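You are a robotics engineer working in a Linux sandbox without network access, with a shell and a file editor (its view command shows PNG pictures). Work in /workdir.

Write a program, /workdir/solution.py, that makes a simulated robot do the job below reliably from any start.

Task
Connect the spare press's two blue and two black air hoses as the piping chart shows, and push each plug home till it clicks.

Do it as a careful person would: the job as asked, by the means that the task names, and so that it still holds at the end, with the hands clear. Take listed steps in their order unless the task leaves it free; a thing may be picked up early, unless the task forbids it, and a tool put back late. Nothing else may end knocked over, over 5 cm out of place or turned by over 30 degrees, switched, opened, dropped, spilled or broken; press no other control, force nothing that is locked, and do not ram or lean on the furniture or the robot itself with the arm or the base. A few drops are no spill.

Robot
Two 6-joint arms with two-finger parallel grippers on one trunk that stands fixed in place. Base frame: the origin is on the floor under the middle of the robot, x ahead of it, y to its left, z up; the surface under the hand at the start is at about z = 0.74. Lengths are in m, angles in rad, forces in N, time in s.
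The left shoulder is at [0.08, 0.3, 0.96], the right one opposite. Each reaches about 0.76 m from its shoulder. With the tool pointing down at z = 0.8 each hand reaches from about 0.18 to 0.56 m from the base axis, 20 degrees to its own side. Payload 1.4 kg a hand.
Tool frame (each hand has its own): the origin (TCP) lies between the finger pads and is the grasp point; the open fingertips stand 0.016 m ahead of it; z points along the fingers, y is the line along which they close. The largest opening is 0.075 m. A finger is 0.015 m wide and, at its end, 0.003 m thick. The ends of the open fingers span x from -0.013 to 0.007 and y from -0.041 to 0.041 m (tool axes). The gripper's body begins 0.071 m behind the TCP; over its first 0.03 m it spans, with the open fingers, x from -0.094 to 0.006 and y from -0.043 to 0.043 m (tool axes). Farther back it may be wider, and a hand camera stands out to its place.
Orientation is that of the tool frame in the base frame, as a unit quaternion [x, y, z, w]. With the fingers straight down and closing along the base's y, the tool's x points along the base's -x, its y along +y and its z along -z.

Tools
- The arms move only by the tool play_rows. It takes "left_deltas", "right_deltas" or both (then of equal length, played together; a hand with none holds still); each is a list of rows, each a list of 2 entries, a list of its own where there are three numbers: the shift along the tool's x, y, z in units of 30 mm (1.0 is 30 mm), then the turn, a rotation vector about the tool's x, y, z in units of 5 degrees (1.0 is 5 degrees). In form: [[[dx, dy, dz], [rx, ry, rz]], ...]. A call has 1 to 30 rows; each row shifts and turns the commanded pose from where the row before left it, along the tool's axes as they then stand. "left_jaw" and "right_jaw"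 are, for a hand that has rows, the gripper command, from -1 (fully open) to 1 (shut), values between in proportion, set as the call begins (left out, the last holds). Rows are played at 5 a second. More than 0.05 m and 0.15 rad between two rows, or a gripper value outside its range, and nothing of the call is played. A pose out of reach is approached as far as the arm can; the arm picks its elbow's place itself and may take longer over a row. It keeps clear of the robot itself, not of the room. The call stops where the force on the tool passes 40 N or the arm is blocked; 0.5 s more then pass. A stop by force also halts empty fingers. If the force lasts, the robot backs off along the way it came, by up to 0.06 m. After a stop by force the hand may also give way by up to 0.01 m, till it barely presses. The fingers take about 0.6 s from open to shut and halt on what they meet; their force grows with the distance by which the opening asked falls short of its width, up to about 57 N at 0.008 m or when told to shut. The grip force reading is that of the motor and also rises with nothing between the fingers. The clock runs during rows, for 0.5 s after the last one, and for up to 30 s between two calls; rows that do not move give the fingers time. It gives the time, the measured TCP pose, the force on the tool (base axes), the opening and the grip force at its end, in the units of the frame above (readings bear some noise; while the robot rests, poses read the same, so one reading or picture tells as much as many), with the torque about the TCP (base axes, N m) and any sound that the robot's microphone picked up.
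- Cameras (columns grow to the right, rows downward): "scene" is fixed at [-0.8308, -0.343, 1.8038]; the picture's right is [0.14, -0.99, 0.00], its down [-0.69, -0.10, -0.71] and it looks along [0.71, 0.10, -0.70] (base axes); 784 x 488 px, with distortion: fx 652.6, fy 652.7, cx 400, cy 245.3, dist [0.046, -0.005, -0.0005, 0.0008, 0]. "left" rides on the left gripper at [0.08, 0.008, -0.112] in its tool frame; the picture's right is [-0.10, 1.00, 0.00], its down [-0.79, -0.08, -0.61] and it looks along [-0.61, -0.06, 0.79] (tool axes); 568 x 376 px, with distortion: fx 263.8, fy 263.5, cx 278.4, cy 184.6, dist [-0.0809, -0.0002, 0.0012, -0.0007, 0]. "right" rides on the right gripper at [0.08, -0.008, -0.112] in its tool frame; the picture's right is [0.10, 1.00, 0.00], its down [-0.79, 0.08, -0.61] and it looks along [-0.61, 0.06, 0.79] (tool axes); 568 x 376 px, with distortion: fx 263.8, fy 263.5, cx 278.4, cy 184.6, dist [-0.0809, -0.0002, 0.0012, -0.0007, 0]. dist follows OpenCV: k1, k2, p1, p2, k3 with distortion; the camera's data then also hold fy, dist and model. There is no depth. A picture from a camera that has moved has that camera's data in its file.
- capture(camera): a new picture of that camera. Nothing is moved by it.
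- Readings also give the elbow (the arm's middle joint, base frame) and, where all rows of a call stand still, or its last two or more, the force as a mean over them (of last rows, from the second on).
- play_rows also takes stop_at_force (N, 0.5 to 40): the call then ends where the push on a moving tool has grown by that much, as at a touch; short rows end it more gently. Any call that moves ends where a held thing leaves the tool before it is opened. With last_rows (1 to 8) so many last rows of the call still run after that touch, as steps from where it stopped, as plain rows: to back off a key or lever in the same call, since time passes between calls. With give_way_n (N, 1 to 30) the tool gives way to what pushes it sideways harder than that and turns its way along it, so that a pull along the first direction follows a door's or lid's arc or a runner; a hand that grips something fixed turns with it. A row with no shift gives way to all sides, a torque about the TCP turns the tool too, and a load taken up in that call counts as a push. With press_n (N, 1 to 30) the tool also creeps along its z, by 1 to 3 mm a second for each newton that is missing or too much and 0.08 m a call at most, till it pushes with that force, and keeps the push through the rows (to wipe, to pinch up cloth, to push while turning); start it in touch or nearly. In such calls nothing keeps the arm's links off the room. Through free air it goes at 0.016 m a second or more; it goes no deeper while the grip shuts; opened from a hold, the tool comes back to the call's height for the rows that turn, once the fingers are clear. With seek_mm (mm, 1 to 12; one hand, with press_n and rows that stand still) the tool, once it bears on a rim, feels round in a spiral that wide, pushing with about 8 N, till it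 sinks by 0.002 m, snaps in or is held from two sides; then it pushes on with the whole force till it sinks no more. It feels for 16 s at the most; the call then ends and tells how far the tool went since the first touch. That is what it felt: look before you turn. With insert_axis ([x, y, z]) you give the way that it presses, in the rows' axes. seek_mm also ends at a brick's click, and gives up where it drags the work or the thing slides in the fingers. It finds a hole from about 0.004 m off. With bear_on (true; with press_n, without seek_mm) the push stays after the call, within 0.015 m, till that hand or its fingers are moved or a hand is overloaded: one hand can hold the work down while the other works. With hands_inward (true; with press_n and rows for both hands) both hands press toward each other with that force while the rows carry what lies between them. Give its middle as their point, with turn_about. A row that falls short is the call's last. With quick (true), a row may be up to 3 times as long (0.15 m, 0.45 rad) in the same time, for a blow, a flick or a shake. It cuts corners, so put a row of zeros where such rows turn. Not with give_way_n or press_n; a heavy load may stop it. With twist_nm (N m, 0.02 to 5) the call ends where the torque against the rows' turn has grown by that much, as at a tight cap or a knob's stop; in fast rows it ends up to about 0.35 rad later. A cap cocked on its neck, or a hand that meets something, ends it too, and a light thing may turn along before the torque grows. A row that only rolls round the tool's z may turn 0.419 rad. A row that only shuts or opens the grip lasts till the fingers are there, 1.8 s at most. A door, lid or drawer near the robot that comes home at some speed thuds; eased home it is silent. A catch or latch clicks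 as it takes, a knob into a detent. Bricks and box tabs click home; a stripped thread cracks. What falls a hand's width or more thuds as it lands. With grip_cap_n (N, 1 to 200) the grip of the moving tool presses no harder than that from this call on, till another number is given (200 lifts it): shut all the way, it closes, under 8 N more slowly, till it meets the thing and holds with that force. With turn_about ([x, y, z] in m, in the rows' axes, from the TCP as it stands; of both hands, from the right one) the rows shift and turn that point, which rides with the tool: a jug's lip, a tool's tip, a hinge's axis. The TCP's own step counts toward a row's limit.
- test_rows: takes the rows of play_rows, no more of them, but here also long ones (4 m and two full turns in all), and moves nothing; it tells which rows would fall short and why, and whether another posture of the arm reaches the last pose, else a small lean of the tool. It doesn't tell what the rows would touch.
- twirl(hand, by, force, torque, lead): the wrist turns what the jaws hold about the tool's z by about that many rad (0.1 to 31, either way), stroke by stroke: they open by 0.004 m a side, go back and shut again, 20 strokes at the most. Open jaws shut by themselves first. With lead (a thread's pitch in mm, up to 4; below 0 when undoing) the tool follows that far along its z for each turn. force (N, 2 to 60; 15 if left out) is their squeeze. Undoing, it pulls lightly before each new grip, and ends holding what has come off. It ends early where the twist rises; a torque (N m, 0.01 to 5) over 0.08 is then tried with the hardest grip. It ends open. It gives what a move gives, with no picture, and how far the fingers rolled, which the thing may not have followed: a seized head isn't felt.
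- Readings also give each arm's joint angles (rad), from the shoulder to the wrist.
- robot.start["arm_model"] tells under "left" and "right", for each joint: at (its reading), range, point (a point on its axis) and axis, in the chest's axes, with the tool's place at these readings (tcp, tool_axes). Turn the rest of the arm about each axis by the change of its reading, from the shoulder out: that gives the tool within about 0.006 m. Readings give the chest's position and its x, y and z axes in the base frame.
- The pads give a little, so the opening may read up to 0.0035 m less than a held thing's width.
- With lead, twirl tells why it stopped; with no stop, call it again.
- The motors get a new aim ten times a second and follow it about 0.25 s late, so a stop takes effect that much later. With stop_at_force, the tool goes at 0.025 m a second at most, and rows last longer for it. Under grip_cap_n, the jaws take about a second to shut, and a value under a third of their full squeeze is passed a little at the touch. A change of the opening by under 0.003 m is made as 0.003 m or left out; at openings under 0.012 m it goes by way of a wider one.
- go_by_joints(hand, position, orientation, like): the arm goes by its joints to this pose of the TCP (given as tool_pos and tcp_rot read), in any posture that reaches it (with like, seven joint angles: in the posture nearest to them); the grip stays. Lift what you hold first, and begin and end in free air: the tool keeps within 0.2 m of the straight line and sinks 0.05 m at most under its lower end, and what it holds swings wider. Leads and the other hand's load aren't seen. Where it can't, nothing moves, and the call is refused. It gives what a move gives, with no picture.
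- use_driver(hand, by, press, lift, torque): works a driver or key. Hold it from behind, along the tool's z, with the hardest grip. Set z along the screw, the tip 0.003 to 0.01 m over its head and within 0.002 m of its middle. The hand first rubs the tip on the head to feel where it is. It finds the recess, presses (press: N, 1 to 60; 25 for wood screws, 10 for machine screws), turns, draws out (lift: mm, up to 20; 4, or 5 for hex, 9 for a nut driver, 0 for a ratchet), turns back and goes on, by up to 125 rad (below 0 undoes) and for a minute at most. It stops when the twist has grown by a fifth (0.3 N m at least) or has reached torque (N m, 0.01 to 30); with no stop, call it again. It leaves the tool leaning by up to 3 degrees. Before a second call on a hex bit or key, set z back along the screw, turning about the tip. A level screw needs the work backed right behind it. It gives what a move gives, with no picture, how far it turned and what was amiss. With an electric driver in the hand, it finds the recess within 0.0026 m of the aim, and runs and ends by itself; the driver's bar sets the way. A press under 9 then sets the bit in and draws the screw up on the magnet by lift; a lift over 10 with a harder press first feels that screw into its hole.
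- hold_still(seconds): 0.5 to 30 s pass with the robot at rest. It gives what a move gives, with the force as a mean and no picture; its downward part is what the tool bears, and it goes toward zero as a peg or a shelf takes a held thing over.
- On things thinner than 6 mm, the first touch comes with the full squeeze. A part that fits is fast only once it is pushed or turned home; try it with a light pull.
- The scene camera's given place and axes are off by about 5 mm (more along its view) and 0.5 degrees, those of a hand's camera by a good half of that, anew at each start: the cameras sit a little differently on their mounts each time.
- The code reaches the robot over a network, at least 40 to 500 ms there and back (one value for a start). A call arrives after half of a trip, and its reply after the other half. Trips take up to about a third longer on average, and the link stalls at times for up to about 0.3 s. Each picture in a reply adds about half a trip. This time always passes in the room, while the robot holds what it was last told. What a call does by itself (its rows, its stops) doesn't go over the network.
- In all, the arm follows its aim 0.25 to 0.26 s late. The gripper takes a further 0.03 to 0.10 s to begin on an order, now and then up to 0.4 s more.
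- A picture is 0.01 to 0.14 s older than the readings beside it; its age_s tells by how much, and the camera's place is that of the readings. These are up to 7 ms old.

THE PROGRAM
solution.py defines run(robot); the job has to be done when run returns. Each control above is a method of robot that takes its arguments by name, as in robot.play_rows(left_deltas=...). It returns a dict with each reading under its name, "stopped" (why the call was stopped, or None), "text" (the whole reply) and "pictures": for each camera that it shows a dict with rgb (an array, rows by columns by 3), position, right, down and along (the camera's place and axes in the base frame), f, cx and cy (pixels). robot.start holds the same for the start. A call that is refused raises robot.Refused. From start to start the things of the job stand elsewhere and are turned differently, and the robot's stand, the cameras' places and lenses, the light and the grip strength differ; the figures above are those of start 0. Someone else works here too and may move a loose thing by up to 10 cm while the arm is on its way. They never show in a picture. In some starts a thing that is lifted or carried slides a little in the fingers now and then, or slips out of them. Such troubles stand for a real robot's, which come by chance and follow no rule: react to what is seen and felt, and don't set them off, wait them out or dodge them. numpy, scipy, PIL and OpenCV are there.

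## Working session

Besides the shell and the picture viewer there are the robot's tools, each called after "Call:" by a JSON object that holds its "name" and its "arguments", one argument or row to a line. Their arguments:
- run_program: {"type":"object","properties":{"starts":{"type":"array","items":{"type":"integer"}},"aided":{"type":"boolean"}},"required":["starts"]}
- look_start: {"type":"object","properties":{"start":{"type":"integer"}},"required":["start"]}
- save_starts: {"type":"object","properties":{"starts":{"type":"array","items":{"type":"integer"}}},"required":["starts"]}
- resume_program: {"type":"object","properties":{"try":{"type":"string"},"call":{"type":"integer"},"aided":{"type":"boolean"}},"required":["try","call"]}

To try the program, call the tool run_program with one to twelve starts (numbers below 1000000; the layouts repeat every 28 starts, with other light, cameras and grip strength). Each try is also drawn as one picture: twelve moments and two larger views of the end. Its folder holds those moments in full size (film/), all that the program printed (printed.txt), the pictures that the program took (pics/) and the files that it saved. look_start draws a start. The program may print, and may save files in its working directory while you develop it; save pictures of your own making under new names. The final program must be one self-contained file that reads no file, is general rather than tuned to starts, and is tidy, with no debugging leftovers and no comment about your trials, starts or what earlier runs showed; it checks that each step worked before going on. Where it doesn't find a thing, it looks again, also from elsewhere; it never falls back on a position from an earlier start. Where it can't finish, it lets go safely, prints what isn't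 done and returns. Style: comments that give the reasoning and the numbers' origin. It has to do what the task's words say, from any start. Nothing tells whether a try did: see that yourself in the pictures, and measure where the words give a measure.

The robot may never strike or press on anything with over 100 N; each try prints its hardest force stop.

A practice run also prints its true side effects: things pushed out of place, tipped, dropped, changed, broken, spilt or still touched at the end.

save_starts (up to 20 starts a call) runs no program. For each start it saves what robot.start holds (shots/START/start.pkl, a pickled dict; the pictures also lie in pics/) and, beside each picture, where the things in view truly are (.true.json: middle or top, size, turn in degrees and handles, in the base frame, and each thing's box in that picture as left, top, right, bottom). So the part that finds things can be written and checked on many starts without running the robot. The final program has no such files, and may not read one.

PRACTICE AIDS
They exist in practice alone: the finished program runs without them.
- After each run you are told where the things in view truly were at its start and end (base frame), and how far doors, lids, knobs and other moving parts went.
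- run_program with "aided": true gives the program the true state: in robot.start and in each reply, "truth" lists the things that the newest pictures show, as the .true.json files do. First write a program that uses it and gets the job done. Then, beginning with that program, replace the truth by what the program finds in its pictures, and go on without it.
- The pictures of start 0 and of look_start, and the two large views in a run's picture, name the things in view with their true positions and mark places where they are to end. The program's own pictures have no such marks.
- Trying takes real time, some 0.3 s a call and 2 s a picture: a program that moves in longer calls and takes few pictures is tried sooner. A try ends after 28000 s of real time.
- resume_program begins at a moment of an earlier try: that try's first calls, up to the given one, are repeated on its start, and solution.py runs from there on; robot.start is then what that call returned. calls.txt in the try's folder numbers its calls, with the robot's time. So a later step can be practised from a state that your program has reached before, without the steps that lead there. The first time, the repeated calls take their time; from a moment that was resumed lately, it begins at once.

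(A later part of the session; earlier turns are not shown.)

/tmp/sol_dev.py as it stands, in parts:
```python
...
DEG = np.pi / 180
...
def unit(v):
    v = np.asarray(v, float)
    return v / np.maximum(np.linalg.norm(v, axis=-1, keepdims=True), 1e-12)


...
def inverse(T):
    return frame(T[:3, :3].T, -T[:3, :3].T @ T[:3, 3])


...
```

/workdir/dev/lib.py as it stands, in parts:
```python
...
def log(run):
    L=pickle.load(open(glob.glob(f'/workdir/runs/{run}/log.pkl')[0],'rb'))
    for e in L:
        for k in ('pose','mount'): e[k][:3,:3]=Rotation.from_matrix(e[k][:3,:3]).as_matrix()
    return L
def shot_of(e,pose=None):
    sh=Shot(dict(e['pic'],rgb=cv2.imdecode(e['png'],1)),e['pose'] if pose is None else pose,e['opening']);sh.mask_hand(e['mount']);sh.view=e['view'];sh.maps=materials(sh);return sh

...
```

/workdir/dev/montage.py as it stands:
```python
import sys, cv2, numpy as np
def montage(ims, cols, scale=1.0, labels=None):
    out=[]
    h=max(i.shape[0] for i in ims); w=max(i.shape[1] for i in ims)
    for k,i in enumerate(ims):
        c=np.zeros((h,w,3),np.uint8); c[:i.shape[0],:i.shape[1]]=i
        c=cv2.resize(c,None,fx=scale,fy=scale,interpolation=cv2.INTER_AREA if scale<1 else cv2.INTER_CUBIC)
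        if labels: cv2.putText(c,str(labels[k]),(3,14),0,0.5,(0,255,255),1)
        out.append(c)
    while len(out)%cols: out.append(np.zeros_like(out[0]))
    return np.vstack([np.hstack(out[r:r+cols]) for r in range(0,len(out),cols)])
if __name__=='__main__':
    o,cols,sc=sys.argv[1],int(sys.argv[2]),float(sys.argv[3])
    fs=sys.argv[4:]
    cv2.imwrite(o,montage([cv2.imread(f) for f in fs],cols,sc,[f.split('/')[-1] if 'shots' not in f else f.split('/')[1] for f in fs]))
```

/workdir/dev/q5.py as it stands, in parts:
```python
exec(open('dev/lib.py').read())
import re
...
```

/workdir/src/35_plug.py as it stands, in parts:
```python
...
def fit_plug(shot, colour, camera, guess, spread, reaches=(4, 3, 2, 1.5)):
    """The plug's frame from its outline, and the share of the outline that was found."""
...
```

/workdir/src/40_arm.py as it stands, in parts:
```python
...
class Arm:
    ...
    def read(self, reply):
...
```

View /tmp/a.png

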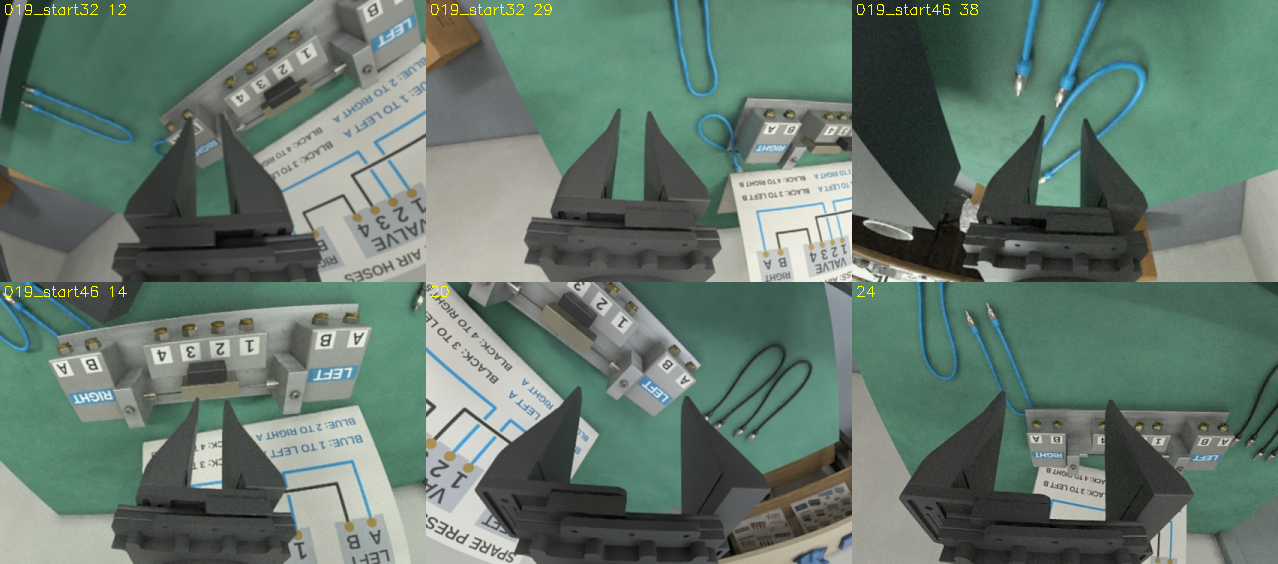

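```bash
cd /workdir && cat > dev/q6.py <<'E'
# size-based depth of the held plug against the truth
exec(open('dev/lib.py').read())
for run in sys.argv[1:]:
    L=log(run);groups=[]
    for e in L:
        if e['held'] is None: continue
        if groups and e['n']-groups[-1][-1]['n']<14 and (len(groups[-1])==1 or np.allclose(e['held'],groups[-1][-1]['held'])): groups[-1].append(e)
        elif not groups or L[[x['n'] for x in L].index(e['n'])-1]['held'] is None: groups.append([e])
    for g in groups:
        if len(g)<3: continue
        held=g[1]['held'];ray=unit(held[:3,3]-g[1]['mount'][:3,3]);tr=[];sz=[]
        for e in g[:6]:
            T=[t for t in e['truth'] if 'plug' in t['name']];c=(e['tool']@held)[:3,3]
            if not T: continue
            t=min(T,key=lambda t:np.linalg.norm(t['centre']-c));col='blue' if 'blue' in t['name'] else 'black';sh=shot_of(e)
            h,f=fit_plug(sh,col,e['mount'],held,np.array([1e-4,2*DEG,1*DEG,.02,.0005,.02]),(4,3,2,1.5,1.5))
            sz.append('%.1f(%d)'%(1e3*ray@(h[:3,3]-held[:3,3]),f*100))
            if e['view'] is not None:
                cam=e['view']@inverse(e['mount']);z=(cam@held)[2,3]+.74
                if abs(t['centre'][2]-z)<.012: tr.append((t['centre'][2]-.0007-z)/(cam[:3,:3]@ray)[2])
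        print(run,g[0]['n'],col,'true shift %.1f'%(1e3*np.median(tr)) if tr else '-','size',*sz)
E
python3 dev/q6.py 024_start0 024_start13 026_start0 026_start13 026_start2 022_start2 021_start2
```

```text
024_start0 206 black true shift 0.1 size 0.4(88) 2.3(53) 2.4(61) 1.5(73) 0.7(92) 1.0(84)
024_start13 212 black true shift -1.2 size 1.4(96) 5.8(60) 4.6(64) 2.8(71) 0.3(85) 0.7(82)
026_start0 120 black true shift -0.9 size 1.7(100) 2.3(52) 0.9(47) 1.0(59) 0.6(72) -0.3(73)
026_start0 251 black true shift -8.6 size -3.7(95) -7.2(34) -8.3(27) -8.3(22) -11.1(47) -7.6(54)
026_start0 375 black true shift 0.2 size 1.1(82) -0.2(53) 1.6(67) 1.9(85) 1.6(92) 3.3(85)
026_start0 428 black true shift -1.1 size -1.8(87) 6.7(30) -4.5(43) -6.7(58) -5.7(86) -3.7(95)
026_start13 196 black true shift -0.1 size 3.7(91) 3.3(56) 4.7(56) 3.4(73) 2.4(100) 1.7(78)
026_start13 432 black true shift -1.2 size 1.4(92) 3.3(53) 2.6(53) 2.4(53) -1.5(57) -2.9(46)
026_start13 663 black true shift 0.7 size 3.6(91) 6.1(56) 4.3(50) 2.0(50) -0.4(62) 3.6(87)
026_start13 793 black true shift -5.3 size -1.2(93) 1.4(66) 0.4(63) -1.1(67) -1.2(86) -1.2(77)
026_start2 144 black true shift -0.4 size 2.8(92) 3.9(60) 5.3(60) 1.5(73) 3.5(57) 1.3(92)
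022_start2 376 black true shift -0.1 size 2.2(96) 2.2(62) 4.5(59) 0.6(55) 2.6(85) 0.8(88)
022_start2 434 black true shift -1.1 size 0.0(88) 1.9(59) 2.4(66) 0.7(74) -1.0(55) 0.1(96)
022_start2 539 black true shift -1.1 size 1.4(88) 2.3(59) 3.4(62) -1.3(81) -0.5(92) -0.3(100)
021_start2 99 black true shift 0.9 size -71.1(2) -69.4(2) -43.1(2) -40.9(2) -47.1(2) -55.9(2)
021_start2 160 black true shift 1.3 size -25.8(2) -70.4(0) -16.0(2)
```

```bash
cd /workdir && wc -l src/*.py dev/hook.py && cat src/10_kin.py src/20_cam.py
```

```text
  161 src/10_kin.py
  172 src/20_cam.py
  134 src/30_press.py
  169 src/35_plug.py
  160 src/40_arm.py
  278 src/50_bench.py
  154 src/60_plan.py
  194 src/65_hands.py
  263 src/70_job.py
   89 dev/hook.py
 1774 total
import cv2
import numpy as np
from scipy import ndimage
from scipy.sparse import csr_matrix
from scipy.sparse.csgraph import dijkstra
from scipy.spatial.transform import Rotation

DEG = np.pi / 180
MM = 1e-3
TABLE = 0.74
UP = np.array([0.0, 0.0, 1.0])


# ---------------------------------------------------------------- frames

def unit(v):
    v = np.asarray(v, float)
    return v / np.maximum(np.linalg.norm(v, axis=-1, keepdims=True), 1e-12)


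def wrap(angle):
    return (angle + np.pi) % (2 * np.pi) - np.pi


def spin(axis, angle):
    """Rotation about x (0), y (1) or z (2); the angle may be an array."""
    c, s = np.cos(angle), np.sin(angle)
    i, j = (axis + 1) % 3, (axis + 2) % 3
    R = np.zeros(np.shape(angle) + (3, 3))
    R[..., axis, axis] = 1
    R[..., i, i], R[..., i, j], R[..., j, i], R[..., j, j] = c, -s, s, c
    return R


def frame(R, p):
    p = np.asarray(p, float)
    T = np.zeros(np.broadcast_shapes(np.shape(R)[:-2], p.shape[:-1]) + (4, 4))
    T[..., :3, :3], T[..., :3, 3], T[..., 3, 3] = R, p, 1
    return T


def inverse(T):
    return frame(T[:3, :3].T, -T[:3, :3].T @ T[:3, 3])


def apply(T, X):
    return np.asarray(X, float) @ T[:3, :3].T + T[:3, 3]


def twist(x):
    """The frame for six numbers: a rotation vector and a shift."""
    R = Rotation.from_rotvec(np.array(x[..., :3]).reshape(-1, 3)).as_matrix()
    return frame(R.reshape(x.shape[:-1] + (3, 3)), x[..., 3:])


def untwist(T):
    return np.r_[Rotation.from_matrix(T[:3, :3]).as_rotvec(), T[:3, 3]]


def shifted(T, d):
    return frame(T[..., :3, :3], T[..., :3, 3] + d)


def between(A, B, share):
    return A @ twist(share * untwist(inverse(A) @ B))


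def heading_of(v):
    return np.arctan2(v[..., 1], v[..., 0])


def level(heading):
    return np.stack([np.cos(heading), np.sin(heading), np.zeros_like(heading)], -1)


FINGERS_DOWN = np.diag([-1.0, 1.0, -1.0])


def attitude(heading, pitch, roll=0.0):
    """Tool axes: the camera looks along the heading, and pitch leans the fingertips that way."""
    return spin(2, heading) @ spin(0, roll) @ spin(1, -np.asarray(pitch)) @ FINGERS_DOWN


# ---------------------------------------------------------------- the arms' geometry
# Link lengths and joint ranges are those of robot.start["arm_model"]. Its third joint never
# moves, and the signs are changed so that both arms share one set of formulas.

SIDE = {'left': 1, 'right': -1}
SHOULDER, UPPER_ARM, FOREARM, WRIST_DROP = 0.02, 0.264, (0.245, 0.06), 0.074
WRIST_TO_TCP = np.array([0.044, 0.0, 0.1663])
JOINT_LOW = np.array([-2.58, -1.536, 0.55, -1.536, -1.536, -2.06])  # elbow: short of stretched
JOINT_HIGH = np.array([2.58, 2.06, 3.054, 1.536, 1.536, 2.06])


def arm_base(hand):
    return np.array([0.06, 0.3 * SIDE[hand], 0.96])


def chain(hand, q):
    """The tool's frame, and each joint's axis and a point on it."""
    R, p = spin(2, q[0]), arm_base(hand)
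    axes, points = [R[:, 2]], [p]
    for angle, link in ((q[1], (SHOULDER, 0, 0)), (q[2] - np.pi / 2, (0, 0, UPPER_ARM)),
                        (q[3] - np.pi / 2, (FOREARM[0], 0, FOREARM[1]))):
        p = p + R @ link
        R = R @ spin(1, angle)
        axes.append(R[:, 1])
        points.append(p)
    p = p - R[:, 2] * WRIST_DROP
    for axis, angle in ((0, q[4]), (2, q[5])):
        R = R @ spin(axis, angle)
        axes.append(R[:, axis])
        points.append(p)
    R = R @ FINGERS_DOWN
    return frame(R, p + R @ WRIST_TO_TCP), np.array(axes), np.array(points)


def tool_frame(hand, q):
    return chain(hand, q)[0]


def jacobian(hand, q, point=(0, 0, 0)):
    """How a point of the tool moves with each joint (3 x 6)."""
    T, axes, points = chain(hand, q)
    return np.cross(axes, apply(T, point) - points).T


def joints_for(hand, T):
    """Elbow-up joint angles for one tool frame or an array of them; NaN where out of reach."""
    R = T[..., :3, :3]
    wrist = T[..., :3, 3] - R @ WRIST_TO_TCP - arm_base(hand)
    swing = heading_of(wrist)
    M = spin(2, -swing) @ R @ FINGERS_DOWN
    lean = np.arctan2(M[..., 0, 2], M[..., 2, 2])
    out = np.hypot(wrist[..., 0], wrist[..., 1]) - SHOULDER + WRIST_DROP * np.sin(lean)
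    up = wrist[..., 2] + WRIST_DROP * np.cos(lean)
    fore = np.hypot(*FOREARM)
    cosine = (out ** 2 + up ** 2 - UPPER_ARM ** 2 - fore ** 2) / (2 * UPPER_ARM * fore)
    bend = np.arccos(np.where(np.abs(cosine) <= 1, cosine, np.nan))
    shoulder = np.arctan2(out, up) - np.arctan2(fore * np.sin(bend), UPPER_ARM + fore * np.cos(bend))
    elbow = bend + np.arctan2(FOREARM[1], FOREARM[0])
    return np.stack([swing, shoulder, elbow, lean - shoulder - elbow + np.pi,
                     -np.arcsin(M[..., 1, 2].clip(-1, 1)), np.arctan2(M[..., 1, 0], M[..., 1, 1])], -1)


def joint_room(q):
    """How far the tightest joint is from its end; negative where out of reach."""
    return np.nan_to_num(np.minimum(q - JOINT_LOW, JOINT_HIGH - q), nan=-1.0).min(-1)


def polar(hand, T):
    """A tool frame as bearing and distance from the shoulder, height, heading less bearing, pitch and roll."""
    x, y, _ = T[:3, 3] - arm_base(hand)
    heading, roll, lean = Rotation.from_matrix(T[:3, :3] @ FINGERS_DOWN).as_euler('ZXY')
    return np.array([np.arctan2(y, x), np.hypot(x, y), T[2, 3], wrap(heading - np.arctan2(y, x)), -lean, roll])


def from_polar(hand, x):
    bearing, distance, height, heading, pitch, roll = np.moveaxis(x, -1, 0)
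    place = arm_base(hand) * [1, 1, 0] + distance[..., None] * level(bearing) + height[..., None] * UP
    return frame(attitude(bearing + heading, pitch, roll), place)


# ---------------------------------------------------------------- pictures

def rescale(a, low, high):
    return np.clip((a - low) / (high - low), 0, 1)


def blur(a, sigma):
    return cv2.GaussianBlur(a, (0, 0), sigma)


def sample(a, uv):
    """Values of a map at sub-pixel places."""
    return ndimage.map_coordinates(a, [uv[..., 1], uv[..., 0]], order=1, mode='nearest')


def camera_frame(picture):
    axes = np.array([picture['right'], picture['down'], picture['along']]).T
    return frame(Rotation.from_matrix(axes).as_matrix(), picture['position'])


# A finger in tool axes (mm), measured in hand pictures: z, its thickness there, and the x of
# its slanting edge. The edge next to the camera is straight.
FINGER = np.array([[16, 2.5, -7], [14, 2.8, -10.7], [0, 5.1, -22.1], [-15, 8.2, -31.3], [-28, 13.9, -39.9],
                   [-43, 20, -55], [-53, 25, -70], [-62, 27, -84]]) * MM
FINGER_BACK, FINGERTIP, FINGER_RIM = 6.5 * MM, 16 * MM, 0.9 * MM


class Shot:
    """A picture from a hand, with the best known frame of its camera."""

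    def __init__(self, picture, pose, opening):
        self.rgb = picture['rgb'].astype(np.float32)
        self.size = np.array(self.rgb.shape[1::-1])
        self.focal = np.array([picture['f'], picture.get('fy', picture['f'])])
        self.centre = np.array([picture['cx'], picture['cy']])
        self.dist = np.array(picture.get('dist', np.zeros(5)), float)
        self.pose, self.opening = pose, opening
        self.view = None  # the camera's frame relative to the press, where the picture shows that
        self.free = np.ones(self.rgb.shape[:2], bool)
        self.maps = None  # what material each pixel shows

    def project(self, X, pose=None):
        """Pixels of the points X (..., n, 3); those behind the camera land far outside."""
        pose = self.pose if pose is None else pose
        c = (X - pose[..., None, :3, 3]) @ pose[..., :3, :3]
        depth = np.maximum(c[..., 2], 1e-3)
        x, y = c[..., 0] / depth, c[..., 1] / depth
        k1, k2, p1, p2, k3 = self.dist
        r2 = np.minimum(x * x + y * y, 3.0)  # the lens model folds over beyond this
        radial = 1 + r2 * (k1 + r2 * (k2 + r2 * k3))
        xy = np.stack([x * radial + 2 * p1 * x * y + p2 * (r2 + 2 * x * x),
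                       y * radial + 2 * p2 * x * y + p1 * (r2 + 2 * y * y)], -1)
        return np.where(x[..., None] ** 2 + y[..., None] ** 2 < 9, xy * self.focal + self.centre, -1e3)

    def shows(self, uv):
        """Whether pixels lie inside the picture and clear of the hand itself."""
        i = np.rint(uv).astype(int)
        inside = ((i >= 2) & (i < self.size - 2)).all(-1)
        i = np.clip(i, 0, self.size - 1)
        return inside & self.free[i[..., 1], i[..., 0]]

    def mask_hand(self, mount):
        """Marks the pixels that the fingers and the gripper's body cover."""
        half = self.opening / 2
        parts = [[(x, s * (half + t) * k + s * half * (1 - k), z) for z, t, far in FINGER[i:i + 2]
                  for x, k in ((FINGER_BACK, 0), (FINGER_BACK, 1), (far, 0))]
                 for s in (-1, 1) for i in range(len(FINGER) - 1)]
        wide = half + 29 * MM
        parts.append([(x, s * y, z) for s in (-1, 1) for x, y, z in
                      ((FINGER_BACK, wide, -0.06), (-0.05, wide, -0.07), (-0.012, 0.056, -0.074),
                       (-0.02, 0.058, -0.1), (-0.03, 0.04, -0.135))])
        covered = np.zeros(self.free.shape, np.uint8)
        for part in parts:
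            hull = cv2.convexHull(np.rint(self.project(np.array(part), mount)).astype(np.int32))
            cv2.fillConvexPoly(covered, hull, 1)
        self.free = cv2.dilate(covered, cv2.getStructuringElement(cv2.MORPH_ELLIPSE, (7, 7))) == 0


class Edges:
    """Points on a thing's edges, each with the edge's direction, its outer side and its kind."""

    def __init__(self):
        self.rows, self.kinds = [], []

    def line(self, a, b, outward, kind, count):
        a, b = np.array(a, float), np.array(b, float)
        for t in (np.arange(count) + 1) / (count + 1):
            self.rows.append([a + (b - a) * t, unit(b - a), outward])
            self.kinds.append(kind)

    def done(self):
        self.point, self.along, self.outward = np.array(self.rows, float).transpose(1, 0, 2)
        self.kind = np.array(self.kinds)
        return self


def find_edges(shot, pose, edges, use, maps, reach):
    """Looks across each edge, up to reach pixels, for the steepest fall of its kind's map."""
    X = edges.point[use]
    uv = shot.project(X, pose)
    normal = unit(shot.project(X + edges.along[use] * 1e-4, pose) - uv)[:, ::-1] * [1, -1]
    normal *= np.sign(((shot.project(X + edges.outward[use] * 1e-4, pose) - uv) * normal).sum(1))[:, None]
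    steps = np.arange(-reach - 1, reach + 1.01, 0.5)
    profile = np.zeros((len(X), len(steps)))
    for kind in set(edges.kind[use]):
        rows = edges.kind[use] == kind
        profile[rows] = sample(maps[kind], uv[rows, None] + normal[rows, None] * steps[:, None])
    fall, steps = profile[:, :-2] - profile[:, 2:], steps[1:-1]
    i, j = np.arange(len(X)), (fall * np.exp(-0.5 * (steps / reach) ** 2))[:, 1:-1].argmax(1) + 1
    before, peak, after = fall[i, j - 1], fall[i, j], fall[i, j + 1]
    offset = steps[j] + np.clip(0.25 * (before - after) / np.minimum(before + after - 2 * peak, -1e-6), -0.5, 0.5)
    return uv + normal * offset[:, None], normal, peak


def fit_edges(shot, pose, edges, usable, maps, reaches, expected, spread, pivot=np.eye(4)):
    """Moves the camera's frame till the edges lie on the picture's.

    expected and spread (6 x 6 covariance, of moves about the pivot frame) are what is known beforehand.
    Returns the frame, what the edges alone tell of it (inverse covariance), and which edges were
    looked for and were found.
    """
    def move(x):
        return pivot @ twist(x) @ inverse(pivot)

    nudges, prior = move(np.vstack([np.zeros(6), 1e-5 * np.eye(6)])), np.linalg.inv(spread)
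    for reach in reaches:
        use = usable(pose)
        found, normal, strength = find_edges(shot, pose, edges, use, maps, reach)
        for _ in range(3):
            miss = ((shot.project(edges.point[use], pose @ nudges) - found) * normal).sum(-1)
            J, miss = (miss[1:] - miss[0]).T / 1e-5, miss[0]
            # Neighbouring points err together, so each counts as good to 0.7 pixels only.
            weight = rescale(strength, 0.02, 0.06) / (1 + (3 * miss / reach) ** 2) / 0.7 ** 2
            info = J.T @ (J * weight[:, None])
            pull = J.T @ (weight * miss) + prior @ untwist(inverse(expected @ pivot) @ pose @ pivot)
            pose = pose @ move(-np.linalg.solve(info + prior, pull))
    hit = use.copy()
    hit[use] = (np.abs(miss) < 0.8) & (strength > 0.03)
    return pose, info, use, hit


def spread_of(angle, length):
    return np.diag(np.repeat([angle, length], 3) ** 2)


def finger_edges(opening):
    edges = Edges()
    for s in (-1, 1):
        inner = s * opening / 2
        for (z0, t0, far0), (z1, t1, far1) in zip(FINGER[1:5], FINGER[2:6]):
            edges.line((FINGER_BACK, inner + s * t0, z0), (FINGER_BACK, inner + s * t1, z1), (0, s, 0), 'hand', 6)
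            if z1 > -0.03:
                edges.line((far0, inner + s * FINGER_RIM, z0), (far1, inner + s * FINGER_RIM, z1), (0, -s, 0), 'hand', 6)
        edges.line((5.4 * MM, inner, FINGERTIP), (5.4 * MM, inner + s * FINGER[0, 1], FINGERTIP), (0, 0, 1), 'hand', 3)
    return edges.done()


def fit_mount(shot, given):
    """Where the camera truly sits on the hand, from the outline of the open fingers.

    Returns that frame and the share of the outline that was found.
    """
    bright = blur(shot.rgb[..., 1], 0.7)
    maps = {'hand': -bright / np.percentile(bright, 75)}
    edges = finger_edges(shot.opening)
    everything = np.ones(len(edges.point), bool)
    fits = [fit_edges(shot, shifted(given, d), edges, lambda pose: everything, maps, (10, 7, 4, 2, 1.5), given,
                      spread_of(0.3 * DEG, 3 * MM)) for d in np.vstack([np.zeros(3), 4 * MM * np.eye(3), -4 * MM * np.eye(3)])]
    mount, _, _, hit = max(fits, key=lambda fit: fit[3].sum())
    return mount, hit.mean()
```

```bash
cd /workdir && cat src/30_press.py src/35_plug.py
```

```text
# ---------------------------------------------------------------- the press
# Its frame: u runs from LEFT to RIGHT, v backwards, z up from the table. The sizes were measured
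# in hand pictures, with the plate's 0.42 m as the scale.

PORT_U = {'LEFT A': -0.18, 'LEFT B': -0.14, '1': -0.051, '2': -0.017, '3': 0.017, '4': 0.051,
          'RIGHT B': 0.14, 'RIGHT A': 0.18}
MOUTH_V, PORT_Z, BORE, RING = -0.0597, 0.0451, 2.26 * MM, 6.95 * MM
PLATE_U, PLATE_V, PLATE_TOP, BLOCK_TOP, BEVEL = 0.2108, 0.0653, 0.01, 0.0653, (-0.0467, 0.063)
PORT_LABEL, NAME_LABEL = (0.0113, -0.043, -0.023), (0.1273, 0.1925, 0.0002, 0.0208)
PRESS_BOXES = np.array([[(-PLATE_U, -PLATE_V, 0), (PLATE_U, PLATE_V, PLATE_TOP)],
                        [(-0.0705, -0.047, 0), (0.0705, -0.007, BLOCK_TOP)],  # valve
                        [(-0.022, -0.022, 0), (0.022, -0.009, 0.094)],  # its knob
                        [(-0.104, 0.005, 0), (0.104, 0.05, 0.06)],  # rams and work
                        [(-0.195, -0.047, 0), (-0.123, 0.048, BLOCK_TOP)],  # cylinders
                        [(0.123, -0.047, 0), (0.195, 0.048, BLOCK_TOP)],
                        [(-0.125, -0.008, 0), (-0.104, 0.05, 0.086)],  # uprights
                        [(0.104, -0.008, 0), (0.125, 0.05, 0.086)]])


def mouth(port):
    return np.array([PORT_U[port], MOUTH_V, PORT_Z])


def press_edges():
    edges = Edges()

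    def label(u0, u1, v0, v1, kind, count, front):
        edges.line((u0, *front), (u1, *front), (0, -1, 0), kind, count)
        edges.line((u0, v1, BLOCK_TOP), (u1, v1, BLOCK_TOP), (0, 1, 0), kind, count)
        for u, out in ((u0, -1), (u1, 1)):
            edges.line((u, v0, BLOCK_TOP), (u, v1, BLOCK_TOP), (out, 0, 0), kind, 3)

    for port, u in PORT_U.items():
        # The block's bright bevel outshines the label's front edge right behind it.
        label(u - PORT_LABEL[0], u + PORT_LABEL[0], *PORT_LABEL[1:], 'white', 3, BEVEL)
        for kind, radius, angles in (('bore', BORE, range(0, 360, 45)), ('brass', RING, range(180, 361, 36))):
            for angle in angles:
                out = spin(1, -angle * DEG)[:, 0]
                point, along = mouth(port) + radius * out, np.cross(out, (0, 1, 0)) * MM
                edges.line(point - along, point + along, out, kind, 1)
    for s in (-1, 1):
        label(*sorted((s * NAME_LABEL[0], s * NAME_LABEL[1])), *NAME_LABEL[2:], 'blue', 7, (NAME_LABEL[2], BLOCK_TOP))
        edges.line((s * PLATE_U, -PLATE_V, PLATE_TOP), (s * PLATE_U, PLATE_V, PLATE_TOP), (s, 0, 0), 'plate', 12)
    edges.line((-PLATE_U, -PLATE_V, PLATE_TOP), (PLATE_U, -PLATE_V, PLATE_TOP), (0, -1, 0), 'plate', 48)
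    return edges.done()


PRESS_EDGES = press_edges()


def press_maps(shot, sigma):
    """For each kind of edge a map that is higher on its inner side, whatever the exposure."""
    r, g, b = np.log(blur(shot.rgb, sigma) + 12).transpose(2, 0, 1)
    light = (r + g + b) / 3
    return {'white': light, 'bore': -0.7 * light, 'blue': 0.6 * (b - r), 'brass': r - b,
            'plate': r - g + 0.3 * light}


def hidden_by(boxes, X, eye, margin):
    way = eye - X + 1e-9
    ends = (boxes[:, :, None] + np.array([-1, 1])[:, None, None] * margin - X) / way
    enter, leave = ends.min(1).max(-1), ends.max(1).min(-1)
    return ((leave > np.maximum(enter, 0)) & (enter < 1)).any(0)


def press_score(shot, maps, poses, across):
    """For each camera frame, how well the press's parts stand out from what lies beside them."""
    pick = np.flatnonzero(PRESS_EDGES.kind != 'bore')[::2]
    point, out = PRESS_EDGES.point[pick], PRESS_EDGES.outward[pick] * across
    kinds = list(maps)
    layer = np.tile([kinds.index(kind) for kind in PRESS_EDGES.kind[pick]], 2)
    stack = np.pad(np.where(shot.free, np.array(list(maps.values())), np.nan), ((0, 0), (1, 1), (1, 1)),
                   constant_values=np.nan)
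    X, scores = np.vstack([point - out, point + out]).astype(np.float32), []
    for part in np.array_split(poses.astype(np.float32), len(poses) // 500 + 1):
        i = np.clip(shot.project(X, part) + 1.5, 0, shot.size + 1).astype(int)
        inner, outer = np.split(stack[layer, i[..., 1], i[..., 0]], 2, axis=1)
        scores.append(np.nansum(np.clip((inner - outer) / 0.2, -1, 1) - 0.25, axis=1))
    return np.concatenate(scores)


def climb(shot, poses, keep):
    """Lets the best camera frames wander uphill side by side, and drops the poorer as they go."""
    rng = np.random.default_rng(0)
    for sigma, across, step, rounds in ((2.0, 6 * MM, 1.0, 5), (1.4, 4 * MM, 0.6, 5), (1.0, 2.5 * MM, 0.3, 5)):
        maps = press_maps(shot, sigma)
        poses = poses[np.argsort(-press_score(shot, maps, poses, across))[:keep]]
        for _ in range(rounds):
            # Turning about the press's part nearest the camera leaves the picture about in place.
            pivot = frame(np.eye(3), np.c_[poses[:, 0, 3].clip(-0.15, 0.15), np.tile((-0.04, 0.05), (len(poses), 1))])
            nudge = rng.normal(size=(16, len(poses), 6)) * np.repeat([1.5 * DEG, 3.5 * MM], 3) * step
            nudge[0] = 0
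            tried = pivot @ twist(nudge) @ np.linalg.inv(pivot) @ poses
            scores = press_score(shot, maps, tried.reshape(-1, 4, 4), across).reshape(16, -1)
            poses = tried[scores.argmax(0), np.arange(len(poses))]
        keep = max(keep // 3, 3)
    return poses[np.argsort(-scores.max(0))[:3]]


def fit_press(shot, starts, expected, spread, plugged=(), least=20):
    """The camera's frame relative to the press and what the picture tells of it, or None."""
    edges, maps = PRESS_EDGES, press_maps(shot, 0.7)
    on_port = np.isin(edges.kind, ('bore', 'brass'))
    covered = np.zeros(len(on_port), bool)
    for port in plugged:
        covered |= on_port & (np.abs(edges.point[:, 0] - PORT_U[port]) < 0.012)

    def usable(pose):
        to_eye = pose[:3, 3] - edges.point
        slant, far = unit(to_eye), np.linalg.norm(to_eye, axis=1) > 0.3
        return (shot.shows(shot.project(edges.point, pose)) & ~hidden_by(PRESS_BOXES, edges.point, pose[:3, 3], -MM) & ~covered
                & np.where(on_port, -slant[:, 1] > 0.4, slant[:, 2] > 0.25) & ~(far & (edges.kind == 'bore')))

    fits = [fit_edges(shot, pose, edges, usable, maps, (4, 3, 2, 1.5), expected, spread) for pose in starts]
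    pose, info, use, hit = max(fits, key=lambda fit: fit[3].sum() - 0.4 * fit[2].sum())
    marks = edges.kind != 'plate'
    if (hit & marks).sum() < least or (hit & marks).sum() < 0.55 * (use & marks).sum() or hit.sum() < 0.6 * use.sum():
        return None
    return pose, info


def search_press(shot):
    """Camera frames, relative to the press, to begin a fit from when it may stand anywhere in view."""
    x, y = np.meshgrid(np.arange(-0.1, 0.8, 0.012), np.arange(-0.8, 0.8, 0.012))
    places = np.c_[x.ravel(), y.ravel(), np.full(x.size, TABLE)]
    uv = shot.project(places)
    near = np.linalg.norm(places - shot.pose[:3, 3], axis=1) < 0.62
    places = places[near & ((uv > -40) & (uv < shot.size + 40)).all(1)]
    # Its ports face the robot, give or take 40 degrees.
    yaws = heading_of(places) - np.pi / 2 + np.arange(-40, 41, 5)[:, None] * DEG
    poses = np.linalg.inv(frame(spin(2, yaws), places).reshape(-1, 4, 4)) @ shot.pose
    return climb(shot, poses, 120) if len(poses) else []


# ---------------------------------------------------------------- plugs and hoses
# A plug's frame: x runs to its nose, z up, and the origin is the middle of its 40 mm.

TIP, COLLAR_END, PLUG_R, NOSE_R, HOSE_R = 0.02, -0.0077, 5.85 * MM, 2.2 * MM, 2.9 * MM  # from close pictures
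CONE = (-0.022, 3.3 * MM), (-0.0165, PLUG_R)  # between the hose and the collar
LYING_Z = TABLE + 0.007
HOSE_LENGTH, LEG = 0.38, 0.2  # between its plugs, and from a plug's middle to its bend
COLOURS = ('blue', 'black')
# How far off a guess at a plug's frame may be: in roll, tilt and heading, then along, across and in height.
LYING = np.array([1e-4, 5 * DEG, 8 * DEG, 5 * MM, 5 * MM, 0.5 * MM])
PINCHED = np.array([1e-4, 5 * DEG, 2 * DEG, 3 * MM, 1 * MM, 0.5 * MM])
SLID = np.array([1e-4, 8 * DEG, 1 * DEG, 5 * MM, 0.5 * MM, 5 * MM])


def materials(shot):
    """For each pixel, how much it looks like the table, blue, black or bare metal.

    Colours are taken relative to the grey gripper and in logarithms, which holds in shadows too. The
    table has green about 0.46 over red (less in its sheen), and a blue hose has blue 0.3 over green.
    """
    logs = np.log(blur(shot.rgb, 0.6) + 4)
    logs -= np.median(logs[cv2.erode((~shot.free).astype(np.uint8), np.ones((15, 15))) > 0], axis=0)
    r, g, b = logs.transpose(2, 0, 1)
    plain = cv2.erode(((g - r > 0.2) & (g - b > 0.03) & shot.free).astype(np.float32), np.ones((3, 3)))

    def on_table(a, usual):
        return (blur(a * plain, 8) + 1e-3 * usual) / (blur(plain, 8) + 1e-3)

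    grey, bluish = 1 - rescale((g - r) / on_table(g - r, 0.46), 0.4, 0.8), rescale(b - g, -0.04, 0.16)
    light = g - on_table(g, 0.85)
    table, blue = (1 - grey) * (1 - bluish), (1 - grey) * bluish
    black = (1 - rescale(light, -0.6, -0.2)) * np.maximum(grey, 0.5) * (1 - blue)
    # Another hose may lie beside a plug, but not far from open table.
    clear = np.maximum(table, 0.6 * np.maximum(blue, black) * rescale(blur(table, 8), 0.35, 0.55))
    return {'table': table, 'blue': blue, 'black': black, 'clear': clear,
            'metal': grey * rescale(light, -0.55, -0.1),
            'blue edge': 0.5 * np.exp(light) * (np.exp(b - g) - np.exp(r - g)), 'black edge': -0.6 * np.minimum(np.exp(light), 1.1), 'metal edge': r - g}


def patch(xs, ys):
    return np.array([(x, y, 0) for x in xs for y in ys]) * MM


# Where a plug's parts show in a cut through its axis (mm), and how much each counts.
PARTS = [('metal', patch((-2, 1.5, 5, 8), (-3.5, 0, 3.5)), 2.0),
         ('metal', patch((13, 16), (0,)), 0.5),
         ('colour', patch((-16, -13, -10), (-3.5, 0, 3.5)), 2.0),
         ('colour', patch((-21, -25, -29, -33), (0,)), 1.0),
         ('clear', patch((26, 31), (-2, 2)), 0.5)]
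PARTS += [('clear', np.vstack([patch((-14, -7, 0, 7), (10 * s,)), patch((-25, -31, 17, 21), (7.5 * s,))]), 1.2) for s in (-1, 1)]


def plug_score(shot, colour, frames):
    """How much a plug at each frame is like the picture, from 0 to 1; a missing part spoils it."""
    total, poses = 0, np.linalg.inv(frames) @ shot.pose
    # Seen at a slant, the skin of the thick parts shows beyond the cut.
    skin = unit(poses[:, None, :3, 3] * [0, 1, 1]) * 4 * MM
    for part, points, weight in PARTS:
        uv = shot.project(points + skin * (len(points) > 8), poses)
        values = np.where(shot.shows(uv), sample(shot.maps[colour if part == 'colour' else part], uv), 0.5)
        total = total + weight * np.log(0.05 + 0.95 * values.mean(1))
    return np.exp(total / sum(weight for _, _, weight in PARTS))


def spot_plugs(shot, places, ground, least=0.76):
    """The plugs that lie at any of the places (a grid), given what material shows at each."""
    metal = blur(ground['metal'], 1.2)
    likely = (metal > 0.35) & (blur(ground['table'], 5) > 0.35) & (metal >= cv2.dilate(metal, np.ones((3, 3))) - 0.1)
    found = []
    for colour in COLOURS:
        here = places[likely & (cv2.dilate(blur(ground[colour], 1.2), np.ones((13, 13))) > 0.4)]
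        if not len(here):
            continue
        headings = np.arange(0, 360, 15)[:, None] * DEG
        frames = frame(spin(2, headings), here - 3 * MM * level(headings)).reshape(-1, 4, 4)
        scores = plug_score(shot, colour, frames)
        while scores.max() > least - 0.1:
            best = frames[scores.argmax()]
            scores[(np.linalg.norm(frames[:, :3, 3] - best[:3, 3], axis=1) < 0.01) & (frames[:, :3, 0] @ best[:3, 0] > 0.3)] = 0
            for step in (2, 1, 1, 0.5):
                moves = np.array([(0, 0, 4 * DEG * a, x * MM, y * MM, 0) for a in (0, -1, 1) for x in (0, -1, 1) for y in (0, -1, 1)])
                tried = best @ twist(moves * step)
                fits = plug_score(shot, colour, tried)
                best = tried[fits.argmax()]
            found.append((colour, best, fits.max()))
    kept = []
    for colour, place, score in sorted(found, key=lambda plug: -plug[2]):
        spine = patch((-14, -6, 2, 10), (0,))
        if score < least or any(np.linalg.norm(apply(place, spine)[:, None] - apply(other.pose, spine), axis=2).min() < 0.009
                                for other in kept):
            continue
        # A hose that passes something bright may score fairly, but has not a plug's outline.
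        if score > 0.9 or fit_plug(shot, colour, shot.pose, place, LYING)[1] > 0.52:
            kept.append(Plug(shot, colour, place, score))
    return kept


def plug_edges(eye, colour):
    """The outline of a plug as seen from the eye, and the line between its collar and its metal."""
    edges, top = Edges(), unit(eye * [0, 1, 1])
    side, x = np.cross(top, (1, 0, 0)), np.array([1.0, 0, 0])
    for s in (side, -side):
        for back, front, radius, kind, count in ((-0.028, -0.024, HOSE_R, colour, 2), (CONE[1][0], COLLAR_END, PLUG_R, colour, 5),
                                                 (-0.005, 0.01, PLUG_R, 'metal', 5), (TIP - 0.004, TIP, NOSE_R, 'metal', 3)):
            edges.line(back * x + radius * s, front * x + radius * s, s, f'{kind} edge', count)
        (back, thin), (front, thick) = CONE
        turn = np.clip((thick - thin) / (front - back) * (eye[0] - front) / (eye @ top), -0.8, 0.8)
        out = turn * top + np.sqrt(1 - turn ** 2) * s
        edges.line(back * x + thin * out, front * x + thick * out, s, f'{colour} edge', 4)
    for angle in np.linspace(-0.8, 0.8, 7):
        out = np.cos(angle) * top + np.sin(angle) * side
        point, along = COLLAR_END * x + PLUG_R * out, np.cross(out, x) * MM
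        edges.line(point - along, point + along, x, f'{colour} edge', 1)
    ahead = unit(np.cross(side, eye - TIP * x))
    ahead *= np.sign(ahead[0])
    for angle in (-0.5, -0.17, 0.17, 0.5):  # the tip is round
        out = np.cos(angle) * ahead + np.sin(angle) * side
        point, along = (TIP - NOSE_R) * x + NOSE_R * out, np.cross(out, eye) * MM
        edges.line(point - along, point + along, out, 'metal edge', 1)
    return edges.done()


def cone_shift(shot, colour, pose):
    """How much wider than expected the plug's cone shows (pixels), which tells that it lies farther back.

    Light and blur widen the hose behind it alike, so that is taken off.
    """
    edges = plug_edges(pose[:3, 3], colour)
    rear = edges.point[:, 0] < CONE[1][0]
    found, normal, _ = find_edges(shot, pose, edges, rear, shot.maps, 4)
    wider, hose = ((found - shot.project(edges.point[rear], pose)) * normal).sum(1), edges.point[rear, 0] < CONE[0][0]
    return wider[~hose].mean() - wider[hose].mean()


def fit_plug(shot, colour, camera, guess, spread, reaches=(4, 3, 2, 1.5)):
    """The plug's frame from its outline, and the share of the outline that was found."""
    pose = expected = inverse(guess) @ camera
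    for reach in reaches:
        edges = plug_edges(pose[:3, 3], colour)
        pose, _, use, hit = fit_edges(shot, pose, edges, lambda pose: shot.shows(shot.project(edges.point, pose)),
                                      shot.maps, (reach,), expected, np.diag(np.square(spread)), inverse(expected))
    return camera @ inverse(pose), hit.sum() / max(use.sum(), 20)


class Plug:
    """A loose plug as last seen, with the best places for the fingers beside it."""

    def __init__(self, shot, colour, pose, score):
        self.shot, self.colour, self.pose, self.score = shot, colour, pose, score
        offsets, self.faces, self.crowding = np.arange(8, 21), [], 0
        for s in (1, -1):
            uv = shot.project(apply(pose, patch(range(-18, 7, 3), s * offsets) - 3 * MM * UP))
            taken = np.where(shot.shows(uv), 1 - sample(shot.maps['table'], uv), 0.1).reshape(-1, len(offsets))
            taken = np.sort(taken, axis=0)[-4:].mean(0)
            # A fingertip needs 3 mm and some play; what lies between it and the plug would be pinched along.
            costs = [taken[i:i + 6].mean() + 0.5 * taken[1:i + 1].max(initial=0) + 0.015 * (6 - i) for i in range(7)]
            self.faces.append(s * (offsets[np.argmin(costs)] + 1) * MM)
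            self.crowding += min(costs)

    @property
    def place(self):
        return self.pose[:3, 3]

    @property
    def bend(self):
        """About where the middle of its hose lies."""
        return apply(self.pose, (-LEG, 0, 0))
```

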